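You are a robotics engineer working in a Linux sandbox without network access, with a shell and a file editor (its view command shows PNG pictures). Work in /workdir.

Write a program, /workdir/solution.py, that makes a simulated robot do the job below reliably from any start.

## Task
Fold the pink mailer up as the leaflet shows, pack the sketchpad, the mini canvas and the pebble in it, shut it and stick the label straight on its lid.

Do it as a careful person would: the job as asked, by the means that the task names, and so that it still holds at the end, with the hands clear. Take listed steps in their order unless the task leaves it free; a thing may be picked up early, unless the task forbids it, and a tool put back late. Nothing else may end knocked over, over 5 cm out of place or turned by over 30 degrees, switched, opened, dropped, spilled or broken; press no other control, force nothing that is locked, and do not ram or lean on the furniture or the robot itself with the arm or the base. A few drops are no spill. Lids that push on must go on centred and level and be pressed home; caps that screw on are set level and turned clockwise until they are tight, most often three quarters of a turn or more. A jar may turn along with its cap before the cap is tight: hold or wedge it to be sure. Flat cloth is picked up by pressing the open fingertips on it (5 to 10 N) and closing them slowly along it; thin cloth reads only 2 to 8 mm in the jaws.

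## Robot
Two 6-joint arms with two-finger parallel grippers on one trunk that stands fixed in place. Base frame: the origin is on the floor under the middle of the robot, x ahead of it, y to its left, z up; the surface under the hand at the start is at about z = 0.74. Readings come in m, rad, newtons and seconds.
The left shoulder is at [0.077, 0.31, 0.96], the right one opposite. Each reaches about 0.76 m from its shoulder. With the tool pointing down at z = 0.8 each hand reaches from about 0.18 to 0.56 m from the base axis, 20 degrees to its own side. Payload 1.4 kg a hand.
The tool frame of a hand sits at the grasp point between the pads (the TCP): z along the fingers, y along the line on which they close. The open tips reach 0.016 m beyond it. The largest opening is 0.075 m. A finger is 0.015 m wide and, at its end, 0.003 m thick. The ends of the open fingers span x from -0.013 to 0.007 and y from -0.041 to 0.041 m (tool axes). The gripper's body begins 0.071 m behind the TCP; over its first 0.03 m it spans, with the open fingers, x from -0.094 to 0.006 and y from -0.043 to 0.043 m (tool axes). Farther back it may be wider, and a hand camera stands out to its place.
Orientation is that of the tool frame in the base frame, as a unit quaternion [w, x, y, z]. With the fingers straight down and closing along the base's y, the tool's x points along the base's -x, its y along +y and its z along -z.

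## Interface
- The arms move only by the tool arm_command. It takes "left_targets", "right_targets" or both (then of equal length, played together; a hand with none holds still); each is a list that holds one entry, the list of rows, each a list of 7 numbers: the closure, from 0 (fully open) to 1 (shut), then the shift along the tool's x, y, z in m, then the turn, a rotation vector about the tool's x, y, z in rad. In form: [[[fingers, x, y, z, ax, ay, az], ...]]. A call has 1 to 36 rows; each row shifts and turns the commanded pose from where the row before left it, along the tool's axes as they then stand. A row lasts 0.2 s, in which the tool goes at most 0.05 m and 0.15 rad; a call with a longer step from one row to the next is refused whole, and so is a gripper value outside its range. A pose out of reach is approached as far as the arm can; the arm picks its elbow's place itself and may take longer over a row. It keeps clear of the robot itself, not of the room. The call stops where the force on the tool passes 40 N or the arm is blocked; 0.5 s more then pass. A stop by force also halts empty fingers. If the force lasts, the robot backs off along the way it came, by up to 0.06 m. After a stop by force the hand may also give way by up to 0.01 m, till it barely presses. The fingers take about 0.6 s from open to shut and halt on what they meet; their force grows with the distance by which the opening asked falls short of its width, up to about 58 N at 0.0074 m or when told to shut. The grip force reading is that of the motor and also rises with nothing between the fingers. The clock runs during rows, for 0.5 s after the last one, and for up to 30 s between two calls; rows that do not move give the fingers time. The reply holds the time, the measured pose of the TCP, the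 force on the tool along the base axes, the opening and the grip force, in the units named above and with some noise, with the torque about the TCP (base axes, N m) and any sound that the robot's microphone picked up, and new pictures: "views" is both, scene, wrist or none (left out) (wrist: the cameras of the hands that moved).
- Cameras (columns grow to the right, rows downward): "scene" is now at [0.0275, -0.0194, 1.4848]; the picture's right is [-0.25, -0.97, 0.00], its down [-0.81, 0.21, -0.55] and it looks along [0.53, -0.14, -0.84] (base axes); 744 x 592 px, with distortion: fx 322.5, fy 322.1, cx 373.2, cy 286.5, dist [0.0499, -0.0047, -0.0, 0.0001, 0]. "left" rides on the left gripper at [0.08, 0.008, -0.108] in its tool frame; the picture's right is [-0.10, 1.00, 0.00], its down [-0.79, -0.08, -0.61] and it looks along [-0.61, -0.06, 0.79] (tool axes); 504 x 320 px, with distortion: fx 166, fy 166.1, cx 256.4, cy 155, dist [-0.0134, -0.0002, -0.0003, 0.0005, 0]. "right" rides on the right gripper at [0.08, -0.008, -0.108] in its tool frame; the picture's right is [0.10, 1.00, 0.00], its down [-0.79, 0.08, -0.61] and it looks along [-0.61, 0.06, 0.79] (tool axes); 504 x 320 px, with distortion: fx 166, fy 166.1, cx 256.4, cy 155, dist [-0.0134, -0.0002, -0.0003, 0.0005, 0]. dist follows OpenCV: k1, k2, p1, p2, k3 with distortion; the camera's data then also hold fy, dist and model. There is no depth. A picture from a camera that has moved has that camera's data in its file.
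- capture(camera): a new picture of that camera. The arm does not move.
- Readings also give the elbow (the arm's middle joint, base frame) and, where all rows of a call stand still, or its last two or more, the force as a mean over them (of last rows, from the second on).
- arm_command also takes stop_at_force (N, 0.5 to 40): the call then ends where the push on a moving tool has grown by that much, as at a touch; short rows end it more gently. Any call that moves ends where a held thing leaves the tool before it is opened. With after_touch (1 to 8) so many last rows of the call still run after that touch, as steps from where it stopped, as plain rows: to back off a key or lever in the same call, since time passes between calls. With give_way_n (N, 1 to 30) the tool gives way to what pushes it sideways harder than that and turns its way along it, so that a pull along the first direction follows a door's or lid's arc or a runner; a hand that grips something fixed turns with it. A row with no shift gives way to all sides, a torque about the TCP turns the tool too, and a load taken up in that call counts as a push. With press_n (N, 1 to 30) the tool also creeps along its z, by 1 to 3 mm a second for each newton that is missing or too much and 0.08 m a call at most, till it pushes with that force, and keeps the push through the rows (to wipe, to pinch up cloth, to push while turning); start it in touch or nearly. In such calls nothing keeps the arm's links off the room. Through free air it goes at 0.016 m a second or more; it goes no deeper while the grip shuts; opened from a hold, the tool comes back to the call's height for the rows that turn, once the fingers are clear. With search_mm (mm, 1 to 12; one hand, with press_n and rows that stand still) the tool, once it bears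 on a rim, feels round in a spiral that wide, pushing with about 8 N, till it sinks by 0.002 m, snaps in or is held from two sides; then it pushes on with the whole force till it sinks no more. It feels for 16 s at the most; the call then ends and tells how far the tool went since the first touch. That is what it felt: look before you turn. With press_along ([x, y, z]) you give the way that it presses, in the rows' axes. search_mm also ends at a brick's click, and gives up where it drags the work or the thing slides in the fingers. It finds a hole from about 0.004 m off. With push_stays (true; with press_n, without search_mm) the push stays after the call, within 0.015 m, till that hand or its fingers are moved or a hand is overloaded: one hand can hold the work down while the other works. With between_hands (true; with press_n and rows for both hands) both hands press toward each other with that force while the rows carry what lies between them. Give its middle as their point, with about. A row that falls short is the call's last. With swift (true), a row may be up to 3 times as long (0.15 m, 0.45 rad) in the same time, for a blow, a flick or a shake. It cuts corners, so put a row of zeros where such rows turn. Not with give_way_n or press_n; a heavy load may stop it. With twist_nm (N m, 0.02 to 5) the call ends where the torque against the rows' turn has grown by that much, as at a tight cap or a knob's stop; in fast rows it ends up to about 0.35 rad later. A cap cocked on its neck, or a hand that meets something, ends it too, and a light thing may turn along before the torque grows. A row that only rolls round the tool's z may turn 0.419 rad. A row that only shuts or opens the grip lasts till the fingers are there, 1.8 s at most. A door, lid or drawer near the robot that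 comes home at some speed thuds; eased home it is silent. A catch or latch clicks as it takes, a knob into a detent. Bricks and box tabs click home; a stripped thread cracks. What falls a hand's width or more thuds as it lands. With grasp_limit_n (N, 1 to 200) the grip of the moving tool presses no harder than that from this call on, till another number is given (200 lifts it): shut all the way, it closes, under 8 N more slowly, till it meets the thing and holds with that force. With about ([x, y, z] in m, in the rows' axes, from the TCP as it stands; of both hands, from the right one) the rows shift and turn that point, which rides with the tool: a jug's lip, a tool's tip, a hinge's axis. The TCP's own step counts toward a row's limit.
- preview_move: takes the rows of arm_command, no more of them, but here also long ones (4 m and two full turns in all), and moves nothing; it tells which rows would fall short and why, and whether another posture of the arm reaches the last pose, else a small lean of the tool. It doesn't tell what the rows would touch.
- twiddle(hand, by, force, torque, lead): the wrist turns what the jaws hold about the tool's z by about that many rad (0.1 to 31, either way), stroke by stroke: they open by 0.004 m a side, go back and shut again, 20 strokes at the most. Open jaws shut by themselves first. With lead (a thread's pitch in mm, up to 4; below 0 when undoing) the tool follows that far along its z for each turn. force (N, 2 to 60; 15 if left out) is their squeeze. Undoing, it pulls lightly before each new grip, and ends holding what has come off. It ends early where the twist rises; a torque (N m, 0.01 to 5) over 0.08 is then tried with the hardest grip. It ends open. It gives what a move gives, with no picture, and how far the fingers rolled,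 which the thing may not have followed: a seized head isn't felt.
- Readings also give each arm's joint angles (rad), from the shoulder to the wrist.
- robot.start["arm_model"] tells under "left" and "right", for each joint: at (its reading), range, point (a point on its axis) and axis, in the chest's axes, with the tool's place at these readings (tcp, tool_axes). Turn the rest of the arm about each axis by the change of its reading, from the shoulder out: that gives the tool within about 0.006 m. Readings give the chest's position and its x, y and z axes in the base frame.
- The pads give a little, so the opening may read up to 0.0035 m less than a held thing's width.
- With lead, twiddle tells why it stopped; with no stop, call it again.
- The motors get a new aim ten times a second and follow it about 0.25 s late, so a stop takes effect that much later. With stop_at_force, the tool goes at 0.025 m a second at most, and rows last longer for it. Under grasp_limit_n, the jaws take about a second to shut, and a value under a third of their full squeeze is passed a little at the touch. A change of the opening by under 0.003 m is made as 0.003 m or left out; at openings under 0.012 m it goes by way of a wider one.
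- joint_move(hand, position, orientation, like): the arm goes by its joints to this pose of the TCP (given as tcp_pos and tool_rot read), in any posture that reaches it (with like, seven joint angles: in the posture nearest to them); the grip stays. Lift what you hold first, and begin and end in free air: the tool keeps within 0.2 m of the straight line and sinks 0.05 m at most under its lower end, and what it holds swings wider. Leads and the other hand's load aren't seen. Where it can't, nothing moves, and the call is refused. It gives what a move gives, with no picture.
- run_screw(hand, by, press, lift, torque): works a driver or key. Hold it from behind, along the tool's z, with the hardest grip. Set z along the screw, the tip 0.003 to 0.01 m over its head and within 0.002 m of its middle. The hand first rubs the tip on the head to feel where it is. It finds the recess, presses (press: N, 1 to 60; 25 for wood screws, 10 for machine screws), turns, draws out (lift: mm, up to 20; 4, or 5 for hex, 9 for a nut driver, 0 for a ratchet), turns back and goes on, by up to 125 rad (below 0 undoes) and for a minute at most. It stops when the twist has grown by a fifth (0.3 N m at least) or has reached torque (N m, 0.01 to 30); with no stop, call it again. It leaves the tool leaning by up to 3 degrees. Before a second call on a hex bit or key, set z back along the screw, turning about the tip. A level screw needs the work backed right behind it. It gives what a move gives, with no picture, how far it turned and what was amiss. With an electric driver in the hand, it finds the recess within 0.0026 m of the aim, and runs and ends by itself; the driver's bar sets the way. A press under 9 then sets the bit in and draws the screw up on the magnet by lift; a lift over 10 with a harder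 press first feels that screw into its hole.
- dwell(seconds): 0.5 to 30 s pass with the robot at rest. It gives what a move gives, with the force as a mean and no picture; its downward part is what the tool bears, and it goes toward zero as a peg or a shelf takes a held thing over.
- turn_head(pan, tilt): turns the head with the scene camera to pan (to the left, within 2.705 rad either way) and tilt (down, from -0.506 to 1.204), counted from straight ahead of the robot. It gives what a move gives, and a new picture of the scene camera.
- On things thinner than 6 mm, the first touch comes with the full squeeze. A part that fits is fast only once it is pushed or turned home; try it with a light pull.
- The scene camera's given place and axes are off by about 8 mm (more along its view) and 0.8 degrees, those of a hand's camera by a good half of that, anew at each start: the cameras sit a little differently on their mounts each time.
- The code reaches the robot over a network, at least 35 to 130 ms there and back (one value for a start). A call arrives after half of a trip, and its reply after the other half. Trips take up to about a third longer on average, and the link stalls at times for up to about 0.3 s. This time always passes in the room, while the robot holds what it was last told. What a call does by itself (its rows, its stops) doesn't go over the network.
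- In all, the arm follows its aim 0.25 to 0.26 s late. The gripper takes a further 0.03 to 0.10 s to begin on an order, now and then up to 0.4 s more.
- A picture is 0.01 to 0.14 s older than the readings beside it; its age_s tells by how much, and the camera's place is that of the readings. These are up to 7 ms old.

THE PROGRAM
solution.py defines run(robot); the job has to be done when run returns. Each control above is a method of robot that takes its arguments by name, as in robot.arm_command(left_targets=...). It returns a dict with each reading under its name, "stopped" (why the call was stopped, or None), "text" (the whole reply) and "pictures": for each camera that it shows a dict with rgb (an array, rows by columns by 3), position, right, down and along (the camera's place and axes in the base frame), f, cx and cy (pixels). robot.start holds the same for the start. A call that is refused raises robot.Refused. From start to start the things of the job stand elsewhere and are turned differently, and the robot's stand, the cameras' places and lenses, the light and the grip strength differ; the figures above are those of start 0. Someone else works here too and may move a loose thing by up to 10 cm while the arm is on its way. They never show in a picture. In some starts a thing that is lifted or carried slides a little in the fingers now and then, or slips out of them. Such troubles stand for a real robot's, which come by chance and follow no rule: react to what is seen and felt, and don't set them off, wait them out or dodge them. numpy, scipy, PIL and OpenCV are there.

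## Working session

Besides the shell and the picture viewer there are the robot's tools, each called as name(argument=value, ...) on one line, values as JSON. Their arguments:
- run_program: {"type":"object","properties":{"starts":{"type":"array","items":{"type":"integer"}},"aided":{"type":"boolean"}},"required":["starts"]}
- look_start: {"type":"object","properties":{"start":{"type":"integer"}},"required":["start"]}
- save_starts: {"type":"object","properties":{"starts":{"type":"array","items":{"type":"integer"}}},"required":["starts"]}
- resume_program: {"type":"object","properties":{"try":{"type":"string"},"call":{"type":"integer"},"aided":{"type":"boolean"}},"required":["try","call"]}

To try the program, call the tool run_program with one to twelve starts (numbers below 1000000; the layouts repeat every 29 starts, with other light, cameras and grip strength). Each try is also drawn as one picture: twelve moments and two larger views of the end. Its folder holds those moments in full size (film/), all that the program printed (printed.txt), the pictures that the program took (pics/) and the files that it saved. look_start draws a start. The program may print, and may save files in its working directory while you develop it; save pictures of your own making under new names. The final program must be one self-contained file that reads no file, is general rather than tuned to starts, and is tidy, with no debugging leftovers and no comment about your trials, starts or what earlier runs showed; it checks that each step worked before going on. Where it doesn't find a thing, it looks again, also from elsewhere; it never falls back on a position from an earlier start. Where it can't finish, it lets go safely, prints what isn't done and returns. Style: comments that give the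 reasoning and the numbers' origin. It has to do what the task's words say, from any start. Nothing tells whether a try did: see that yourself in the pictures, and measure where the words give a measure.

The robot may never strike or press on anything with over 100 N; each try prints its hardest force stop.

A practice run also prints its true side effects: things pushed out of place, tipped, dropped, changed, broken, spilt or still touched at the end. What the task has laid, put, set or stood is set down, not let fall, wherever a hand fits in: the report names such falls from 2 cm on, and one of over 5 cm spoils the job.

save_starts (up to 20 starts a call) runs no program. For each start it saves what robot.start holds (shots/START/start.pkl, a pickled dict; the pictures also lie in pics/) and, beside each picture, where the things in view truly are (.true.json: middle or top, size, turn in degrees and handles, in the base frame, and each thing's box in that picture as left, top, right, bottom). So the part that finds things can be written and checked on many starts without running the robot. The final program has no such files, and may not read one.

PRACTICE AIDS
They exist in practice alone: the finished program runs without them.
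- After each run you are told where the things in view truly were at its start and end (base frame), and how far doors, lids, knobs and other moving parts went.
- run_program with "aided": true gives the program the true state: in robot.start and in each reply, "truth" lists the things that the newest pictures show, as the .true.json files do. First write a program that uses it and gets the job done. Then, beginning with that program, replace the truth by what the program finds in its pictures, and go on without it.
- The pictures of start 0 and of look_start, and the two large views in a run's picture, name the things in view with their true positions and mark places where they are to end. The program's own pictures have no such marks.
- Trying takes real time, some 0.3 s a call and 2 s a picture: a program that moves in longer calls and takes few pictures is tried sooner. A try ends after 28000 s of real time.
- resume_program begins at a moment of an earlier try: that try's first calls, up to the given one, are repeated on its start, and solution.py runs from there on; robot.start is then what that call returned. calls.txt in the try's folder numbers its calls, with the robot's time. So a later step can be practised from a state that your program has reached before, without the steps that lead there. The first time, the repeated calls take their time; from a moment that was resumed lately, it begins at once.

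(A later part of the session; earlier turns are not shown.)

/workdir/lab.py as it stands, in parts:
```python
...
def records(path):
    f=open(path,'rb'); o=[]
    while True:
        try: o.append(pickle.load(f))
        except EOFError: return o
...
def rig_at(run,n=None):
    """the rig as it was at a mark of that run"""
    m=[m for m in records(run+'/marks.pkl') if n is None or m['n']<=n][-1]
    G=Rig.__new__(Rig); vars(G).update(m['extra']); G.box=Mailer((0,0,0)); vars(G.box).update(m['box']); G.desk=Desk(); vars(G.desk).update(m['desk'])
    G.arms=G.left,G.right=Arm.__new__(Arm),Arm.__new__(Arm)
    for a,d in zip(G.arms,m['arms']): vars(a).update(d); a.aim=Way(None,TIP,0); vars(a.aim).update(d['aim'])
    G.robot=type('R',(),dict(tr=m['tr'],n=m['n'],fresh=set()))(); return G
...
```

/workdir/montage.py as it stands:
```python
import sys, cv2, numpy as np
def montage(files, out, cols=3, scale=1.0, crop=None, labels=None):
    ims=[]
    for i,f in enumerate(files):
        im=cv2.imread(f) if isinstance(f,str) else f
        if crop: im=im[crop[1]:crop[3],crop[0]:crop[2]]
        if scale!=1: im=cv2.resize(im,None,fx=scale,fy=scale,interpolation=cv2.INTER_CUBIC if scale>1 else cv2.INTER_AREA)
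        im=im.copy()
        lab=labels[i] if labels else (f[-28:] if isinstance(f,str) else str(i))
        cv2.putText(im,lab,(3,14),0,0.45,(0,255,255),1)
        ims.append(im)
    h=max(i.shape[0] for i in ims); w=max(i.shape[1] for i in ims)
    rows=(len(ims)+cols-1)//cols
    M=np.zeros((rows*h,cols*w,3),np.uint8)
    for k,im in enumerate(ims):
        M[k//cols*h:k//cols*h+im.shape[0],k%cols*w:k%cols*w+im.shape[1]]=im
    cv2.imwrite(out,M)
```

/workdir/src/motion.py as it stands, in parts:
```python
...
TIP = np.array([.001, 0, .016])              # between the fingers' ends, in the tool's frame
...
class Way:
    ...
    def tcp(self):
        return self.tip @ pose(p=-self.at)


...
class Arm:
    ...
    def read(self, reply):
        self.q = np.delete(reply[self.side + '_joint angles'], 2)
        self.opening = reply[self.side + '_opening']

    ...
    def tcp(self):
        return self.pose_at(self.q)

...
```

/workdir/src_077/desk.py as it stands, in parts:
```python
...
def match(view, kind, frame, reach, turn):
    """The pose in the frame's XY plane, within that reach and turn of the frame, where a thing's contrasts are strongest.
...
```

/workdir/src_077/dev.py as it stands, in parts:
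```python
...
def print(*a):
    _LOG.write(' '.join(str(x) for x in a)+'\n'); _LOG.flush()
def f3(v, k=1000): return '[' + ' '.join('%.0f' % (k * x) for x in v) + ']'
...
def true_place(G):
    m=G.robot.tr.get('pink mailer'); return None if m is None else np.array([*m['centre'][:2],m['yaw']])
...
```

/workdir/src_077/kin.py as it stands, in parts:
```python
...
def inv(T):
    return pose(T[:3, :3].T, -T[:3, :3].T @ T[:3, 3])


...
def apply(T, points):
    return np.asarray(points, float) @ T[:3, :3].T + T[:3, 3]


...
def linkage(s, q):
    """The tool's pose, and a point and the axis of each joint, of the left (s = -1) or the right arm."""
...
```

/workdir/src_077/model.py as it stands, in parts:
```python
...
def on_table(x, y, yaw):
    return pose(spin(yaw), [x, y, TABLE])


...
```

```bash
cd /workdir && for d in runs/079_start{3,6,10,19,17,1,2} runs/074_start{7,9}; do echo "--- $d"; cat $d/log.txt | awk '/^> roll_side L/{n++} n==1' | sed -n '1p;4,14p' | grep -v '^ \.[0-9]* r\|ROUTE' | cut -c1-125 | sed 's/\] \[[-0-9 ]*\] F/] F/; s/ dm.*0\.[0-9] / /' | tr '\n' ';' | sed 's/; \.[0-9]* l/;/g'; echo; done
```

```text
--- runs/079_start3
> roll_side L -1 -31 44 44 ease 0.31 other things ;look167 l  214/71 front=93(92) back=86 lid=-15 Lo=18(17) Lt=48(52) Li=16(12); [-154 -14 51] e [-1 1 1] F [1 -0 -0] g0.0/42 ; [-59 -13 30] e [2 2 12] F [-0 -1 8] g33.6/4 ; [-61 -12 31] e [0 3 2] F [0 -1 -0] g33.6/3 ; [-89 -12 30] e [1 3 2] F [3 1 0] g8.4/56 ;shut Lbe=90 Li=124 Lo=90 Lt=55 dm[-2 1 -1] ; [-87 -15 23] e [2 -0 -1] F [1 -0 12] g9.8/11 ; [-88 -19 11] e [2 -4 -8] F [1 2 12] g9.5/5 ; [-90 -14 13] e [-1 1 2] F [-1 1 1] g22.4/0 ; [-91 -15 81] e [-2 -0 -2] F [0 -1 -0] g22.4/0 ; [-87 -15 78] e [-1 -0 -0] F [1 -1 1] g2.8/0 ;
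--- runs/079_start6
> roll_side L -1 -31 36 16 ease 0.17 the other arm ;look205 l  207/64 front=93(92) back=86 lid=-16 Lo=19(16) Lt=47(53) Li=15(11); [-157 -20 43] e [-4 -5 -7] F [-0 -0 0] g0.0/44 ; [-58 -9 33] e [3 6 15] F [0 -2 9] g34.3/8 ; [-56 -10 37] e [5 5 4] F [0 1 -2] g33.6/3 ; [-87 -8 35] e [2 7 4] F [1 -1 -0] g8.7/60 ;shut Li=125 Lo=90 Lt=53 dm[4 -1 2] ; [-85 -15 29] e [4 0 -1] F [1 0 13] g10.9/11 ; [-86 -20 11] e [3 -5 -13] F [1 4 8] g9.9/4 ; [-88 -15 13] e [2 -0 1] F [0 -1 1] g21.7/0 ; [-92 -17 81] e [-2 -2 -2] F [1 2 -0] g21.7/0 ; [-87 -16 80] e [-2 -1 2] F [-1 -2 0] g3.4/0 ;
--- runs/079_start10
> roll_side L -1 -31 36 16 ease -0.01 the other arm SLACK;look187 l  224/70 front=93(92) back=87 lid=-14 Lo=19(18) Lt=49(55) Li=16(14) Rfe=84(92); [-155 -19 44] e [-2 -4 -6] F [0 -0 -1] g0.0/38 ; [-60 -13 26] e [1 2 8] F [0 -0 7] g32.5/2 ; [-59 -12 28] e [2 3 2] F [-0 -0 -2] g32.5/2 ; [-89 -11 27] e [1 4 3] F [0 1 1] g8.4/39 ;shut Li=122 Lo=90 Lt=58 Rfe=93 dm[2 2 -1] ; [-88 -15 20] e [2 0 -1] F [-0 -0 15] g8.4/38 ; [-88 -14 20] e [2 1 5] F [-1 -2 17] g8.4/39 ; [-88 -11 28] e [2 4 7] F [-0 -2 -0] g22.3/0 ; [-89 -14 80] e [1 1 -3] F [0 2 -0] g22.3/0 ; [-86 -14 79] e [-0 1 1] F [-0 -1 0] g2.6/0 ;
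--- runs/079_start19
> roll_side L -1 -31 36 16 ease 0.46 other things ;look189 l  264/69 front=92(91) back=81 lid=-5 Lo=22(21) Lt=49(54) Li=16(12); [-153 -16 44] e [-0 -1 -6] F [-0 -0 -1] g0.0/44 ; [-62 -18 16] e [-1 -3 -2] F [-0 1 6] g33.9/0 ; [-60 -16 19] e [1 -1 2] F [-1 -3 0] g34.3/2 ; [-89 -16 18] e [1 -1 3] F [2 0 4] g8.4/46 ;shut Lbe=90 Lfe=90 Li=120 Lo=90 Lt=60 Rfe=89 dm[-0 -1 -1] ; [-89 -18 14] e [0 -3 1] F [1 -1 15] g8.8/14 ; [-89 -17 12] e [1 -2 3] F [-1 -0 15] g9.1/8 ; [-89 -15 15] e [1 -0 3] F [1 -1 -0] g22.0/1 ; [-89 -18 78] e [1 -3 -5] F [-1 -1 -1] g22.0/1 ; [-91 -17 76] e [-5 -2 -2] F [-1 1 -0] g2.4/0 ;
--- runs/079_start17
> roll_side L -1 -25 36 16 ease 0.62 the other arm ;look200 l  296/64 front=93(92) back=83 lid=-4 Lo=19(19) Lt=49(55) Li=19(11); [-155 -19 43] e [-1 -4 -7] F [-0 -1 -1] g0.0/37 ; [-63 -23 6] e [-1 -8 -12] F [1 0 3] g35.5/0 ; [-63 -22 7] e [-2 -7 0] F [-2 -3 3] g35.5/0 ; [-89 -17 7] e [1 -2 3] F [0 2 1] g8.6/50 ;shut Li=111 Lo=90 Lt=69 Rfe=94 dm[-1 2 -2] ; [-89 -20 2] e [1 -5 -0] F [1 -0 16] g9.0/14 ; [-89 -20 2] e [1 -5 5] F [0 -2 18] g9.4/6 ; [-93 -14 7] e [-3 1 6] F [-1 0 -0] g22.2/0 ; [-92 -14 80] e [-2 1 -3] F [0 2 -0] g22.2/0 ; [-87 -14 79] e [-2 1 1] F [-1 -2 0] g2.3/0 ;
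--- runs/079_start1
> roll_side L -1 -31 36 16 ease 0.54 the other arm ;look198 l  245/61 front=93(92) back=84 lid=-4 Lo=26(26) Lt=47(47) Li=13(15); [-153 -19 48] e [0 -4 -2] F [-0 0 -0] g0.0/38 ; [-64 -21 15] e [-3 -6 -3] F [0 1 5] g33.1/2 ; [-62 -18 17] e [-1 -3 3] F [-1 -1 1] g33.1/1 ; [-92 -16 17] e [-2 -1 4] F [1 -3 2] g8.6/56 ;shut Lbe=90 Li=110 Lo=90 Lt=70 Rfe=93 dm[2 -1 -2] ; [-89 -19 12] e [1 -4 0] F [-1 -1 15] g9.0/12 ; [-88 -18 11] e [1 -3 4] F [-0 -1 15] g9.4/7 ; [-91 -15 15] e [-2 0 4] F [0 0 -1] g22.2/0 ; [-92 -14 82] e [-2 1 -1] F [1 1 0] g22.2/0 ; [-88 -17 76] e [-3 -2 -2] F [0 1 -0] g2.7/0 ;
--- runs/079_start2
> roll_side L -1 -31 36 16 ease 0.64 other things ;look178 l  241/75 front=94(92) back=85 lid=-4 Lo=21(20) Lt=49(55) Li=16(12); [-155 -17 44] e [-2 -2 -6] F [-1 1 -0] g0.0/39 ; [-63 -19 18] e [-1 -4 -0] F [-1 -0 6] g33.0/1 ; [-62 -16 21] e [-1 -1 3] F [0 -0 0] g33.0/2 ; [-91 -15 20] e [-1 -0 4] F [1 2 1] g8.5/50 ;shut Li=110 Lo=90 Lt=70 Rfe=95 dm[2 -1 -1] ; [-91 -18 17] e [-1 -3 3] F [0 -0 15] g9.2/10 ; [-91 -19 16] e [-1 -4 4] F [-1 -1 16] g9.2/10 heard: click, click; [-89 -15 18] e [1 -0 2] F [-0 -0 -1] g22.4/0 ;
--- runs/074_start7
> roll_side L -1 -31 44 ease 0.32 the other arm ;look169 l BAD 95/69 front=90(92) back=90 Lo=24(20) Lt=47(51) Li=15(13);locking the left side: the mailer is not as it was thought to be;== looking round | call 169 t 415 real 535 [383 -99 -117]; [-215 -40 104] e [0 1 -5] F [1 0 0] g60.0/0 ; [-451 -406 227] e [2 1 -3] F [-0 1 0] g60.0/0 ;look175 s  457/13 base=0 front=53 back=41 Lfe=88 Lbe=85 Lo=22 Lt=46 Li=14 Lw=-0 Rfe=86(87);> overview R 0.336 -0.226 -20 ;look177 r  318/45 ;
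--- runs/074_start9
> roll_side L -1 -25 44 ease 0.26 the other arm ;look204 l  183/46 front=92(92) back=82 Lo=24(24) Lt=49(50) Li=15(15) Rfe=87(96); [-155 -11 57] e [-2 4 7] F [-0 -2 -1] g0.0/39 ; [-64 -23 6] e [-3 -8 -12] F [0 -1 3] g33.0/0 ; [-90 -17 8] e [-0 -2 4] F [1 3 2] g8.3/52 ;shut Lbe=90 Li=112 Lo=90 Lt=68 Rbe=91 Rfe=99 dm[1 -3 -2] ; [-89 -19 3] e [1 -4 -0] F [1 -1 15] g9.2/14 ; [-89 -19 2] e [1 -4 4] F [0 -1 18] g9.2/6 ; [-92 -16 9] e [-2 -1 7] F [-0 1 2] g22.1/0 ; [-91 -15 83] e [-1 -0 0] F [0 2 0] g22.1/0 ; [-86 -16 87] e [0 -1 -3] F [-0 2 -1] g2.6/0 heard: click, click;
```

```bash
cd /workdir && cat src/model.py | sed -n 1,133p
```

```text
# -------------------------------------------------------------------------------------------------------- the mailer

TABLE = .74
CARD, SIDE_WALL = .003, .0098                # the latter is the outer wall, the ears and the inner wall
WALL = {-1: 'front', 1: 'back'}


def ear(t, s):
    return WALL[t] + ' ear', s


def panels():
    """The flat blank in mm, as measured in close pictures of it.

    name: (parent, a point of the crease, the way the panel extends from it, its cut edges as chains of points)
    The base has an angle too: the lid's weight rocks it up about its back crease when the back wall is part way up.
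    """
    def mirrored(chain):
        return [(-x, y) for x, y in chain[::-1]]

    def corners(*points):
        return [[p] for p in points]

    front = [(90, -122)] + [(10 * cos(a), -122 + 10 * sin(a)) for a in (0, 30, 60)]
    tuck = [(77.5, 236.6)] + [(57.5 + 20 * cos(a), 275 + 20 * sin(a)) for a in (0, 22.5, 45, 67.5, 90)]
    blank = {'base': (None, (0, 59), (0, -1), corners((93.1, -59), (93.1, 59), (-93.1, 59), (-93.1, -59))),
             'front': ('base', (0, -59), (0, -1), [[(90, -59)], front + [(0, -112)] + mirrored(front), [(-90, -59)]]),
             'back': ('base', (0, 59), (0, 1), corners((90, 59), (90, 121.5), (-90, 121.5), (-90, 59))),
             'lid': ('back', (0, 121.5), (0, 1), corners((82, 121.5), (82, 236.6), (-82, 236.6), (-82, 121.5))),
             'tuck': ('lid', (0, 236.6), (0, 1), [tuck + mirrored(tuck)])}
    back_ear = [(90, 61), (145.7, 61), (145.7, 104), (122, 120), (90, 120)]
    wing = [(82, 125), (100, 133), (117, 146), (130, 160), (137, 174), (137, 212), (82, 230)]
    for s in (-1, 1):
        for name, parent, x, chains in [
                ('front ear', 'front', 90, [[(x, -y) for x, y in back_ear]]),
                ('back ear', 'back', 90, [back_ear]),
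                ('outer', 'base', 93.1, [[(93.1, -60.5), (156.3, -60.5)], [(156.3, 60.5), (93.1, 60.5)]]),
                ('top', ('outer', s), 156.3, corners((156.3, -60.5), (163.1, -56), (163.1, 56), (156.3, 60.5))),
                ('inner', ('top', s), 163.1, [[(163.1, -56), (225.2, -54), (225.2, 54), (163.1, 56)]]),
                ('wing', 'lid', 82, [wing])]:
            blank[name, s] = parent, (s * x, 0), (s, 0), [[(s * px, py) for px, py in chain] for chain in chains]
    return blank


PANELS = panels()
NAMES = list(PANELS)
OUTLINES = [np.vstack(chains) / 1000 for *_, chains in PANELS.values()]
SLOTS = [[(s * x, t * y) for x, y in ((85, 20), (85, 44), (88.5, 44), (88.5, 20), (85, 20))]
         for s in (-1, 1) for t in (-1, 1)]


def inside(points, outline):
    """Which of the points lie within the polygon (by counting crossings)."""
    a, b = outline, np.roll(outline, 1, axis=0)
    x, y = points[:, :1], points[:, 1:2]
    passes = (a[:, 1] > y) != (b[:, 1] > y)
    return (passes & (x < a[:, 0] + (y - a[:, 1]) * (b[:, 0] - a[:, 0]) / (b[:, 1] - a[:, 1] + 1e-12))).sum(1) % 2 == 1


def around(outline, step):
    """Points along a polygon, at most a step apart."""
    return np.vstack([np.linspace(a, b, 1 + int(length(b - a) / step), endpoint=False)
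                      for a, b in zip(outline, np.roll(outline, -1, axis=0))])


def spread_over(outline, step):
    """Points on a polygon's rim and within it, with z = 0."""
    lines = [np.arange(low + step, high - step / 2, step) for low, high in zip(outline.min(axis=0), outline.max(axis=0))]
    grid = np.dstack(np.meshgrid(*lines)).reshape(-1, 2)
    return np.pad(np.vstack([around(outline, step), grid[inside(grid, outline)]]), ((0, 0), (0, 1)))


def rectangle(width, depth):
    return np.array([(1, 1), (-1, 1), (-1, -1), (1, -1)]) * [width / 2, depth / 2]


SURFACES = [spread_over(outline, .018) for outline in OUTLINES]


def panel_poses(angles):
    """The pose of each panel's middle plane in the mailer's frame, for the creases' angles in the order of NAMES."""
    poses = {}
    for (name, (parent, point, outward, _)), angle in zip(PANELS.items(), angles):
        R = rot(math.radians(angle) * np.array([outward[1], -outward[0], 0.]))
        p = np.array([*point, 0]) / 1000
        poses[name] = poses.get(parent, pose(p=[0, 0, CARD / 2])) @ pose(R, p - R @ p)
    return np.array(list(poses.values()))


def card_points(angles):
    return np.vstack([apply(T, points) for T, points in zip(panel_poses(angles), SURFACES)])


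def on_table(x, y, yaw):
    return pose(spin(yaw), [x, y, TABLE])


def place_of(T):
    return np.array([T[0, 3], T[1, 3], heading_of(T)])


def rolled(angle, s):
    return angle['outer', s] > 75


def rest_after(bend):
    """Where a crease springs back to: it is elastic up to 23 degrees and keeps two thirds of what goes beyond."""
    return max(0, .68 * (bend - 23))


class Mailer:
    """What is known of the mailer: its place (x, y, heading of its X) and the angles of its creases."""

    def __init__(self, place):
        self.place, self.angle, self.locked = np.array(place, float), dict.fromkeys(NAMES, 0.), ()
        self.loose, self.guesses = {}, [{}]

    @property
    def frame(self):
        return on_table(*self.place)

    def bend(self, angles):
        self.angle = {**self.angle, **angles}

    def expect(self, loose, *guesses):
        """Notes which angles the coming move puts in doubt, and how it may leave them: as it should, or otherwise."""
        self.loose, self.guesses = loose, [*guesses, {name: self.angle[name] for name in loose}]

    def points(self, frame=None):
        return apply(self.frame if frame is None else frame, card_points(tuple(self.angle.values())))
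```

```bash
cd /workdir && cat > t15.py <<'E'
from lab import *
def picture_at(run,n,cam):
    recs=records(run+'/rec.pkl'); fn=sorted(glob.glob(run+'/pics/*_%s.png'%cam))
    count=sum(cam in r[3]['pictures'] for r in recs if r[0]<=n); return fn[count-1]
ims=[]
for s,n in((12,192),(3,172),(2,183),(0,180)):
    run=f'runs/079_start{s}'
    im=cv2.imread(picture_at(run,n,'left')); ims.append(cv2.resize(im,None,fx=1.5,fy=1.5,interpolation=cv2.INTER_CUBIC))
    d=[r for r in records(run+'/rec.pkl') if r[0]==n][0][3]
    print(s,{t['name'][12:]:t.get('now') for t in d['truth']})
cv2.imwrite('m1.png',np.vstack([np.hstack(ims[:2]),np.hstack(ims[2:])]))
E
python3 t15.py; cat >> lab.py <<'E'
def picture_at(run,n,cam):
    recs=records(run+'/rec.pkl'); fn=sorted(glob.glob(run+'/pics/*_%s.png'%cam))
    return cv2.imread(fn[sum(cam in r[3]['pictures'] for r in recs if r[0]<=n)-1])
E
```

```text
12 {'': None, 'inside': None, 'left front ear': 90.0, 'left inner wall': 124.6, 'left outer wall': 90.5, 'left wall top': 53.9, 'right front ear': 89.6, 'left back ear': 90.0, 'right back ear': 87.0, 'right outer wall': 0.9, 'front wall': 91.4, 'right wall top': -0.2}
3 {'': None, 'inside': None, 'left front ear': 89.9, 'left inner wall': 123.9, 'left outer wall': 90.5, 'left wall top': 55.1, 'right front ear': 90.0, 'left back ear': 90.0, 'right back ear': 88.3, 'right outer wall': 0.8, 'front wall': 91.4, 'right wall top': -0.3}
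2 {'': None, 'inside': None, 'left front ear': 89.6, 'left outer wall': 90.0, 'left inner wall': 110.5, 'left wall top': 69.6, 'right front ear': 94.9, 'right back ear': 88.8, 'left back ear': 89.6, 'right outer wall': 0.5, 'front wall': 91.2, 'right lid wing': -0.9}
0 {'': None, 'inside': None, 'left front ear': 89.6, 'left outer wall': 90.0, 'left inner wall': 112.4, 'left wall top': 67.5, 'right front ear': 90.4, 'right back ear': 87.1, 'left back ear': 90.1, 'right outer wall': 0.2, 'front wall': 91.3, 'right lid wing': -1.3}
```

View /workdir/m1.png

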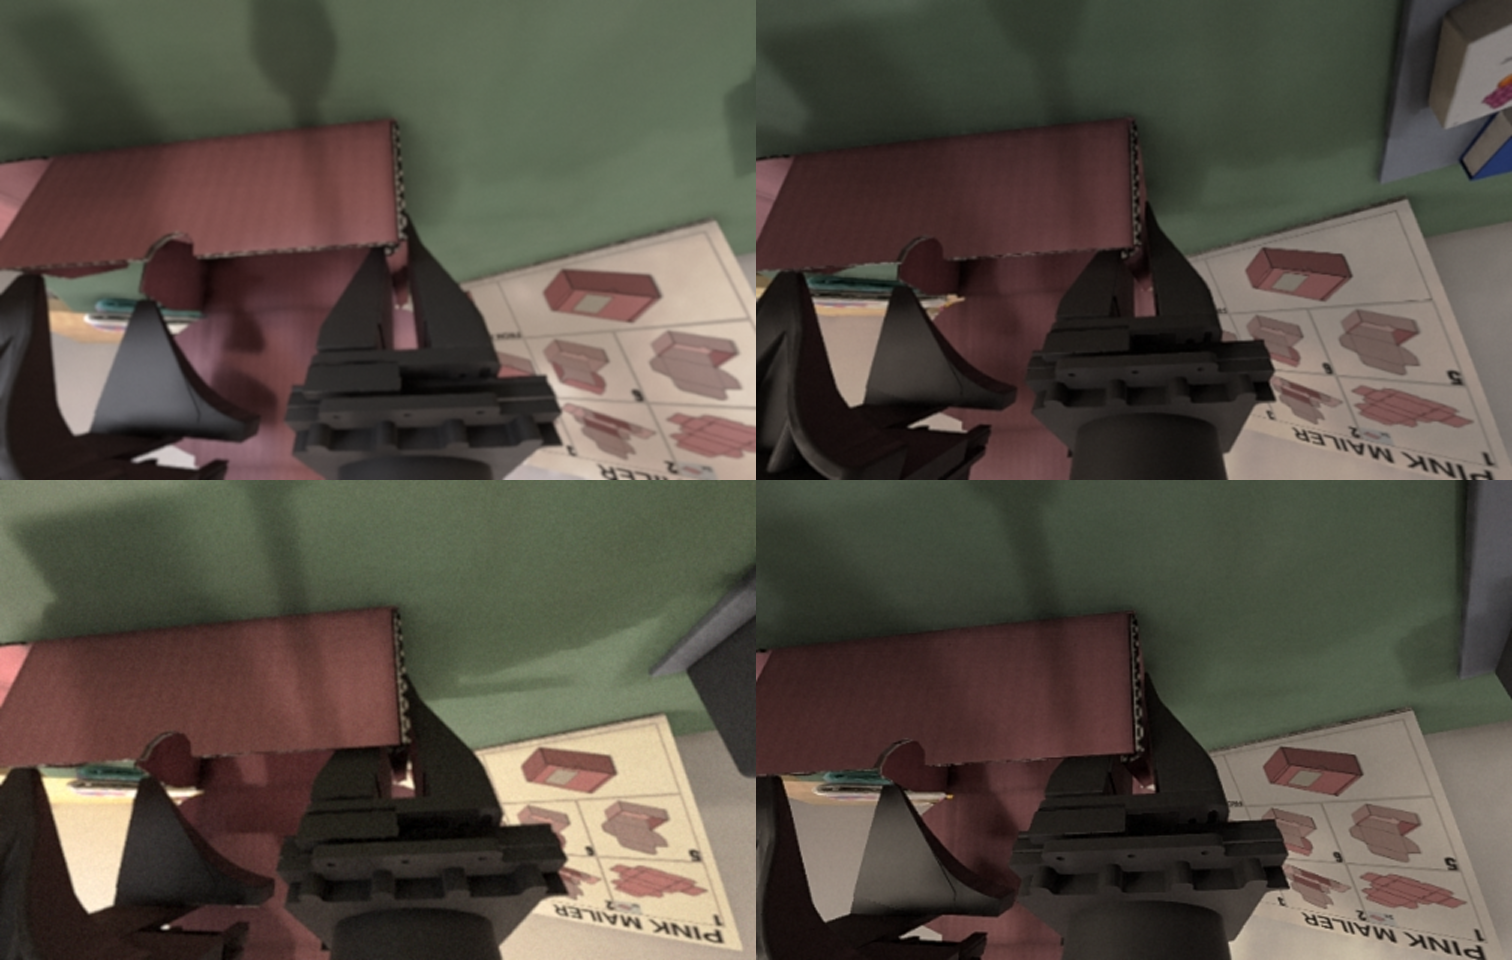

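```bash
cd /workdir && cat > t15.py <<'E'
from lab import *
for s,a,b in((12,178,203),(3,158,183),(10,178,203),(6,196,223),(2,169,193),(0,166,191),(1,190,213),(19,180,240),(17,190,228)):
    run=f'runs/079_start{s}'
    print(s,'|'.join(n+' '+' '.join('%d:%.1f'%(k,t['now']) for k,_,_,d in records(run+'/rec.pkl') if a<=k<=b for t in d.get('truth') or [] if t['name']=='pink mailer '+n) for n in ('back wall','lid','front wall')))
    print('    ',[l.strip() for l in open(run+'/log.txt') if re.match(r' \.\d+ r',l) and a<int(l.split()[0][1:])<b][1:3])
E
python3 t15.py
```

```text
12 back wall 179:90.1 180:90.0 181:90.0|lid 179:-1.3 180:-1.3 181:-1.3|front wall 180:40.0 181:40.0 185:92.3 186:92.3 187:92.3 189:91.4 190:91.4 191:91.4 192:91.4 193:91.4 194:91.4 195:91.4 196:91.5 202:90.9 203:90.9
     ['.180 r [95 -95 100] e [4 0 0] [-0 -1 0] F [1 1 -1] g65.9/0', '.182 r [96 -37 63] e [5 -4 2] [-1 -1 0] F [1 -2 9] g65.9/1']
3 back wall 159:91.3 160:91.3 161:91.3|lid 159:-1.3 160:-1.3 161:-1.3|front wall 160:39.1 161:39.1 165:91.8 166:91.8 167:91.8 169:91.4 170:91.4 171:91.4 172:91.4 173:91.4 174:91.3 182:90.5 183:90.5
     ['.160 r [94 -96 98] e [3 -1 -2] [-0 -1 0] F [1 -1 -0] g65.8/0', '.162 r [96 -38 62] e [5 -5 0] [-1 -1 0] F [1 -1 11] g65.8/0']
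10 back wall 179:89.6 180:89.7 181:89.7|lid 179:-1.2 180:-1.2 181:-1.2|front wall 180:39.9 181:39.9 185:92.3 186:92.3 187:92.3 189:91.4 190:91.4 191:91.4 192:91.4 193:91.4 194:91.4 195:91.4 202:92.0 203:92.0
     ['.180 r [92 -94 97] e [0 1 -2] [-0 -0 0] F [-1 -1 1] g65.5/0', '.182 r [97 -45 65] e [6 -12 3] [-3 -1 -0] F [-0 -2 13] g65.8/1']
6 back wall 197:92.2 198:92.3 199:92.3|lid 198:-1.5 199:-1.5|front wall 203:92.3 204:92.3 205:92.3 207:91.5 208:82.5 209:91.5 210:91.4 211:91.4 212:91.4 213:91.4 214:91.4 221:91.9 222:91.9 223:91.9
     ['.198 r [93 -93 98] e [2 -0 -4] [-0 -0 0] F [0 0 0] g66.1/0', '.200 r [93 -33 62] e [2 0 0] [-1 -0 -0] F [1 -2 12] g66.1/0']
2 back wall 170:91.6 171:91.6 172:91.6 187:86.5 188:86.5 189:86.5 190:86.5 191:86.5 192:86.5 193:86.5|lid 170:-1.1 171:-1.1 172:-1.1 187:-0.8 188:-0.8 189:-0.8 190:-0.8 191:-0.8 192:-0.8 193:-0.8|front wall 171:40.1 172:40.1 176:92.3 177:92.3 178:92.3 180:90.9 181:91.2 182:91.2 183:91.2 184:91.0 185:91.1 186:91.2 187:90.8 188:90.8 189:90.8 190:90.8 191:90.1 192:90.1 193:90.1
     ['.171 r [93 -98 98] e [2 -3 -2] [-0 -1 0] F [-1 0 0] g65.3/0', '.173 r [95 -37 61] e [4 -4 -1] [-1 -1 0] F [1 -2 9] g65.6/1']
0 back wall 167:92.3 168:92.3 169:92.3|lid 167:-1.4 168:-1.4 169:-1.4|front wall 168:35.9 169:35.9 173:92.3 174:92.3 175:92.3 177:91.2 178:91.3 179:91.3 180:91.3 181:91.3 182:91.3 183:91.4 190:91.5 191:91.5
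     ['.168 r [93 -102 93] e [2 -2 -4] [-0 -0 0] F [0 -0 0] g65.7/0', '.170 r [95 -38 63] e [4 -5 1] [-1 -1 1] F [1 -1 12] g65.7/0']
1 back wall 190:90.9 191:91.0 192:91.0 211:86.4 212:86.4 213:86.4|lid 190:-1.5 191:-1.5 192:-1.5 210:-0.7 211:-0.7 212:-0.7 213:-0.7|front wall 191:41.4 192:41.4 196:92.3 197:92.3 198:92.3 200:90.9 201:91.2 202:91.2 203:91.2 204:91.2 205:90.7 206:90.9 210:90.2 211:90.2 212:90.2 213:90.2
     ['.193 r [93 -34 60] e [2 -1 -1] [-0 -1 -0] F [-0 -1 10] g65.9/0', '.195 r [93 -4 59] e [2 -4 -3] [-2 -1 0] F [1 2 19] g60.8/0']
19 back wall 181:92.3 182:92.3 183:92.3|lid 181:-1.5 182:-1.4 183:-1.4|front wall 187:90.9 188:91.0 189:91.0 191:89.8 192:89.9 193:90.0 194:90.0 195:90.0 196:89.3 197:89.3 204:88.5 205:88.5 206:87.9 207:87.9 208:87.6 209:87.6 210:87.5 211:86.6 212:86.7 219:90.9 220:90.9 221:90.6 222:90.8 223:91.0 224:91.0 225:91.0 226:90.5 227:90.7 234:89.2 235:89.2 236:89.2 237:89.2 238:89.2 239:89.2 240:89.2
     ['.182 r [93 -99 100] e [0 -2 1] [-0 -0 0] F [1 0 1] g65.5/0', '.184 r [95 -38 63] e [3 -5 1] [-1 -1 0] F [2 -2 8] g65.5/0']
17 back wall 192:91.4 193:91.5 194:91.5 222:86.4 223:86.4 224:86.4 225:86.4 226:86.5 227:86.5 228:86.5|lid 192:-2.9 193:-2.9 194:-2.9 222:-0.5 223:-0.5 224:-0.5 225:-0.5 226:-0.5 227:-0.5 228:-0.5|front wall 193:39.0 194:39.0 198:91.9 199:92.2 200:92.2 202:91.2 203:91.3 204:90.9 205:90.9 206:90.9 207:91.0 215:88.9 216:88.9 217:89.0 218:89.0 219:89.2 220:89.2 221:89.7 222:89.1 223:89.1 224:89.1 225:89.1 226:89.1 227:89.1 228:89.1
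     ['.193 r [94 -98 97] e [2 -2 -2] [-0 -0 0] F [0 0 -0] g66.3/0', '.195 r [94 -38 62] e [3 -6 0] [-1 -0 0] F [1 -2 9] g66.3/0']
```

```bash
cd /workdir && ls runs/079_start12/film | head -20; python3 -c "
from lab import *
ims=[cv2.imread(f'runs/079_start{s}/look{n:03d}.jpg') for s,n in((12,187),(2,178))]
cv2.imwrite('m1.png',np.hstack(ims))"
```

```text
00_0s.png
01_33s.png
02_61s.png
03_99s.png
04_151s.png
05_214s.png
06_274s.png
07_390s.png
08_533s.png
09_678s.png
10_729s.png
11_783s.png
```

View /workdir/m1.png

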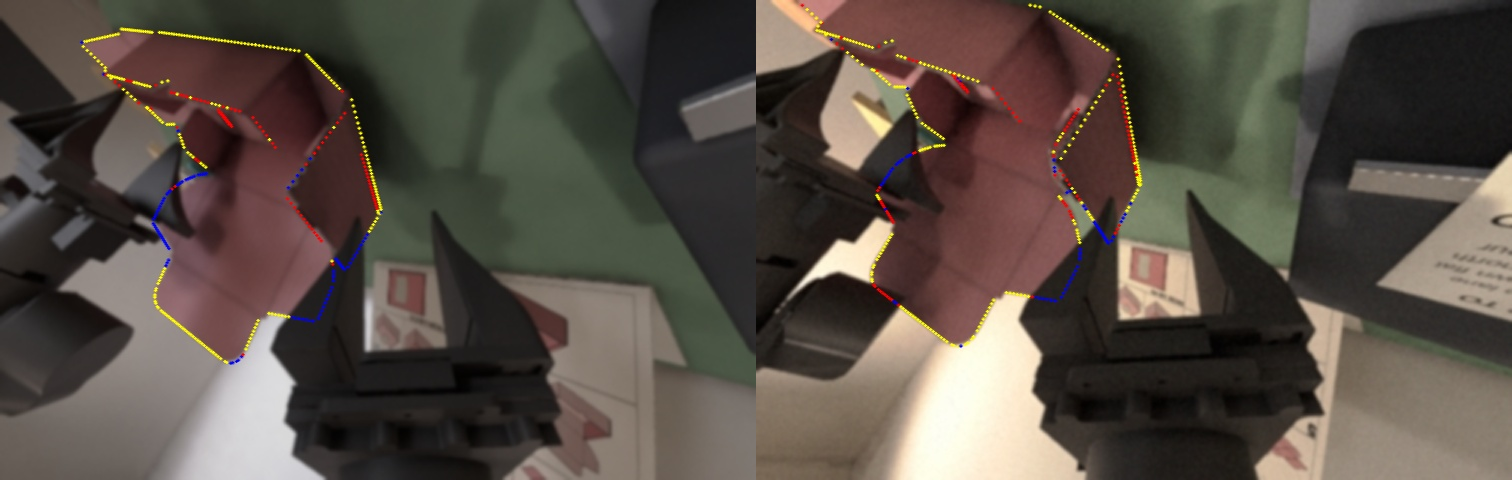

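```bash
cd /workdir && cat > t15.py <<'E'
from lab import *
for s,n,lean in((6,205,20),(3,167,19),(12,187,18),(10,187,17),(19,189,14),(0,175,12),(17,200,11),(1,198,10),(2,178,9)):
    run=f'runs/079_start{s}'; recs=records(run+'/rec.pkl'); G=rig_at(run,n)
    for m,_,_,r in recs:
        if m<=n:
            for t in r.get('truth') or []: G.robot.tr[t['name']]=t
            for a in G.arms:
                if a.side+'_opening' in r: a.read(r)
    M=on_table(*true_place(G)); a=G.right
    tool,(_,_,elbow,wrist,centre,_),h=linkage(1,a.q+a.offsets); R=M[:3,:3].T
    c=apply(inv(M),centre+a.shift); w=apply(inv(M),wrist+a.shift); d=-R@h[4]
    print(s,lean,'yaw %.0f'%true_place(G)[2],'tip',f3(apply(inv(M),apply(a.tcp,TIP))),'centre',f3(c),'dir',f3(d,100),'end',f3(c+.082*d),'wrist',f3(w),'elbow',f3(apply(inv(M),elbow)),'z',f3(R@a.tcp[:3,2],100))
E
python3 t15.py; sed -n 60,125p src/kin.py
```

```text
6 20 yaw -126 tip [89 -7 61] centre [54 -3 242] dir [-71 71 2] end [-4 55 243] wrist [55 -4 316] elbow [194 -140 465] z [-5 -3 -100]
3 19 yaw -131 tip [93 -11 59] centre [65 -6 243] dir [-86 50 6] end [-5 36 248] wrist [69 -8 317] elbow [241 -115 470] z [-9 -1 -100]
12 18 yaw -132 tip [93 -9 60] centre [63 -5 244] dir [-90 43 5] end [-11 30 249] wrist [66 -7 318] elbow [244 -93 466] z [-9 -1 -100]
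10 17 yaw -122 tip [92 -6 60] centre [55 -5 242] dir [-63 77 2] end [3 59 244] wrist [55 -6 316] elbow [181 -161 473] z [-4 0 -100]
19 14 yaw -135 tip [93 -8 60] centre [55 -3 241] dir [-89 46 1] end [-18 35 242] wrist [56 -3 315] elbow [240 -105 478] z [-4 -2 -100]
0 12 yaw -130 tip [94 -7 59] centre [57 -4 241] dir [-85 52 2] end [-13 38 243] wrist [59 -5 315] elbow [237 -116 466] z [-5 -2 -100]
17 11 yaw -124 tip [92 -10 59] centre [58 -3 241] dir [-73 69 -0] end [-2 54 241] wrist [58 -2 315] elbow [198 -143 472] z [-5 -4 -100]
1 10 yaw -143 tip [91 -9 59] centre [61 -5 243] dir [-99 12 8] end [-20 5 249] wrist [67 -6 317] elbow [275 -42 480] z [-9 -2 -100]
2 9 yaw -127 tip [94 -9 60] centre [55 -2 242] dir [-70 71 -1] end [-3 56 241] wrist [54 -2 316] elbow [189 -134 471] z [-3 -3 -100]
    return cv2.Rodrigues(np.asarray(vector, float))[0]


def spin(degrees):
    return rot(math.radians(degrees) * UP)


def rotvec(R):
    return Rotation.from_matrix(R).as_rotvec()


def pose(R=None, p=(0, 0, 0)):
    T = np.eye(4)
    if R is not None:
        T[:3, :3] = R
    T[:3, 3] = p
    return T


def inv(T):
    return pose(T[:3, :3].T, -T[:3, :3].T @ T[:3, 3])


def nudge(change):
    """The pose for a shift and a rotation vector."""
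    return pose(rot(change[3:6]), change[:3])


def apply(T, points):
    return np.asarray(points, float) @ T[:3, :3].T + T[:3, 3]


def axes(z, x):
    """The rotation with that z axis whose x axis lies as near to x as it can."""
    z = unit(z)
    x = unit(np.asarray(x, float) - z * np.dot(x, z))
    return np.array([x, cross(z, x), z]).T


def heading_of(T):
    return math.degrees(math.atan2(T[1, 0], T[0, 0]))


def between(A, B, share):
    turn = rotvec(A[:3, :3].T @ B[:3, :3])
    return pose(A[:3, :3] @ rot(share * turn), A[:3, 3] + share * (B[:3, 3] - A[:3, 3]))


def steps(A, B, shift, turn):
    """Into how many steps of at most that shift and that turn (rad) the way from A to B has to be cut."""
    angle = math.acos(max(-1., min(1., ((A[:3, :3] * B[:3, :3]).sum() - 1) / 2)))
    return max(1, math.ceil(length(B[:3, 3] - A[:3, 3]) / shift - 1e-6), math.ceil(angle / turn - 1e-4))


# -------------------------------------------------------------------------------------------------------------- arms

# The links and ranges of the arm_model in robot.start, without the third joint, which is fixed. A slew joint and three
# parallel pitch joints keep the arm in one upright plane, so that its angles for a pose can be had in closed form.
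FOOT = np.array([.06, .3, .96])
SHOULDER, UPPER_ARM, FOREARM, CRANK, WRIST = .02, .264, .245, .06, .074
WRIST_TO_TCP = np.array([.044, 0, .166])
RANGES = np.array([[-2.583, 3.019], [-1.536, 2.06], [.035, 3.054], [-1.536, 1.536], [.035, 3.107], [-2.06, 2.06]])
STRAIGHT_ELBOW = math.atan2(CRANK, FOREARM)

Linkage = collections.namedtuple('Linkage', 'tool points axes')
```

```bash
cd /workdir && for s in 0 1 2 3 6 10 12 17 19; do echo $s $(ls runs/079_start$s/film | sed 's/^.._//; s/s.png//' | tr '\n' ' ') '|' $(grep -n 'roll_side L' -A1 runs/079_start$s/log.txt | grep -o '^[0-9]*- \.[0-9]*' | sed 's/.*\.//' | while read n; do awk -v n=$n '$1==n":"||$1==n {print $0}' runs/079_start$s/calls.txt | cut -c1-14; done); done; head -3 runs/079_start0/calls.txt
```

```text
0 0 31 75 104 153 221 310 430 571 643 732 803 | 173 398.7 s ar 190 435.9 s ar 205 464.3 s ar 220 493.9 s ar 259 585.0 s ar
1 0 22 61 87 114 149 212 267 342 447 621 704 | 196 478.2 s ar
2 0 30 66 91 139 200 283 420 576 674 792 910 | 176 438.4 s ar
3 0 30 57 94 143 184 262 331 456 602 670 741 | 165 392.4 s ar 182 433.2 s ar 192 448.0 s ar 202 464.1 s ar 254 581.8 s ar
6 0 32 70 113 168 240 307 452 615 714 835 887 | 203 475.8 s ar 221 516.2 s ar 234 533.4 s ar
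10 0 32 74 109 159 229 378 522 661 755 843 899 | 185 460.0 s ar 202 498.1 s ar 212 511.6 s ar
12 0 33 61 99 151 214 274 390 533 678 729 783 | 185 451.5 s ar 202 491.1 s ar
17 0 22 54 81 124 159 230 292 409 506 662 710 | 198 469.7 s ar 215 506.4 s ar
19 0 29 63 89 135 192 280 415 577 684 781 819 | 187 468.2 s ar 204 508.9 s ar 219 536.7 s ar 234 565.8 s ar
1 1.2 s arm_command
2 2.0 s joint_move
3 6.0 s arm_command
```

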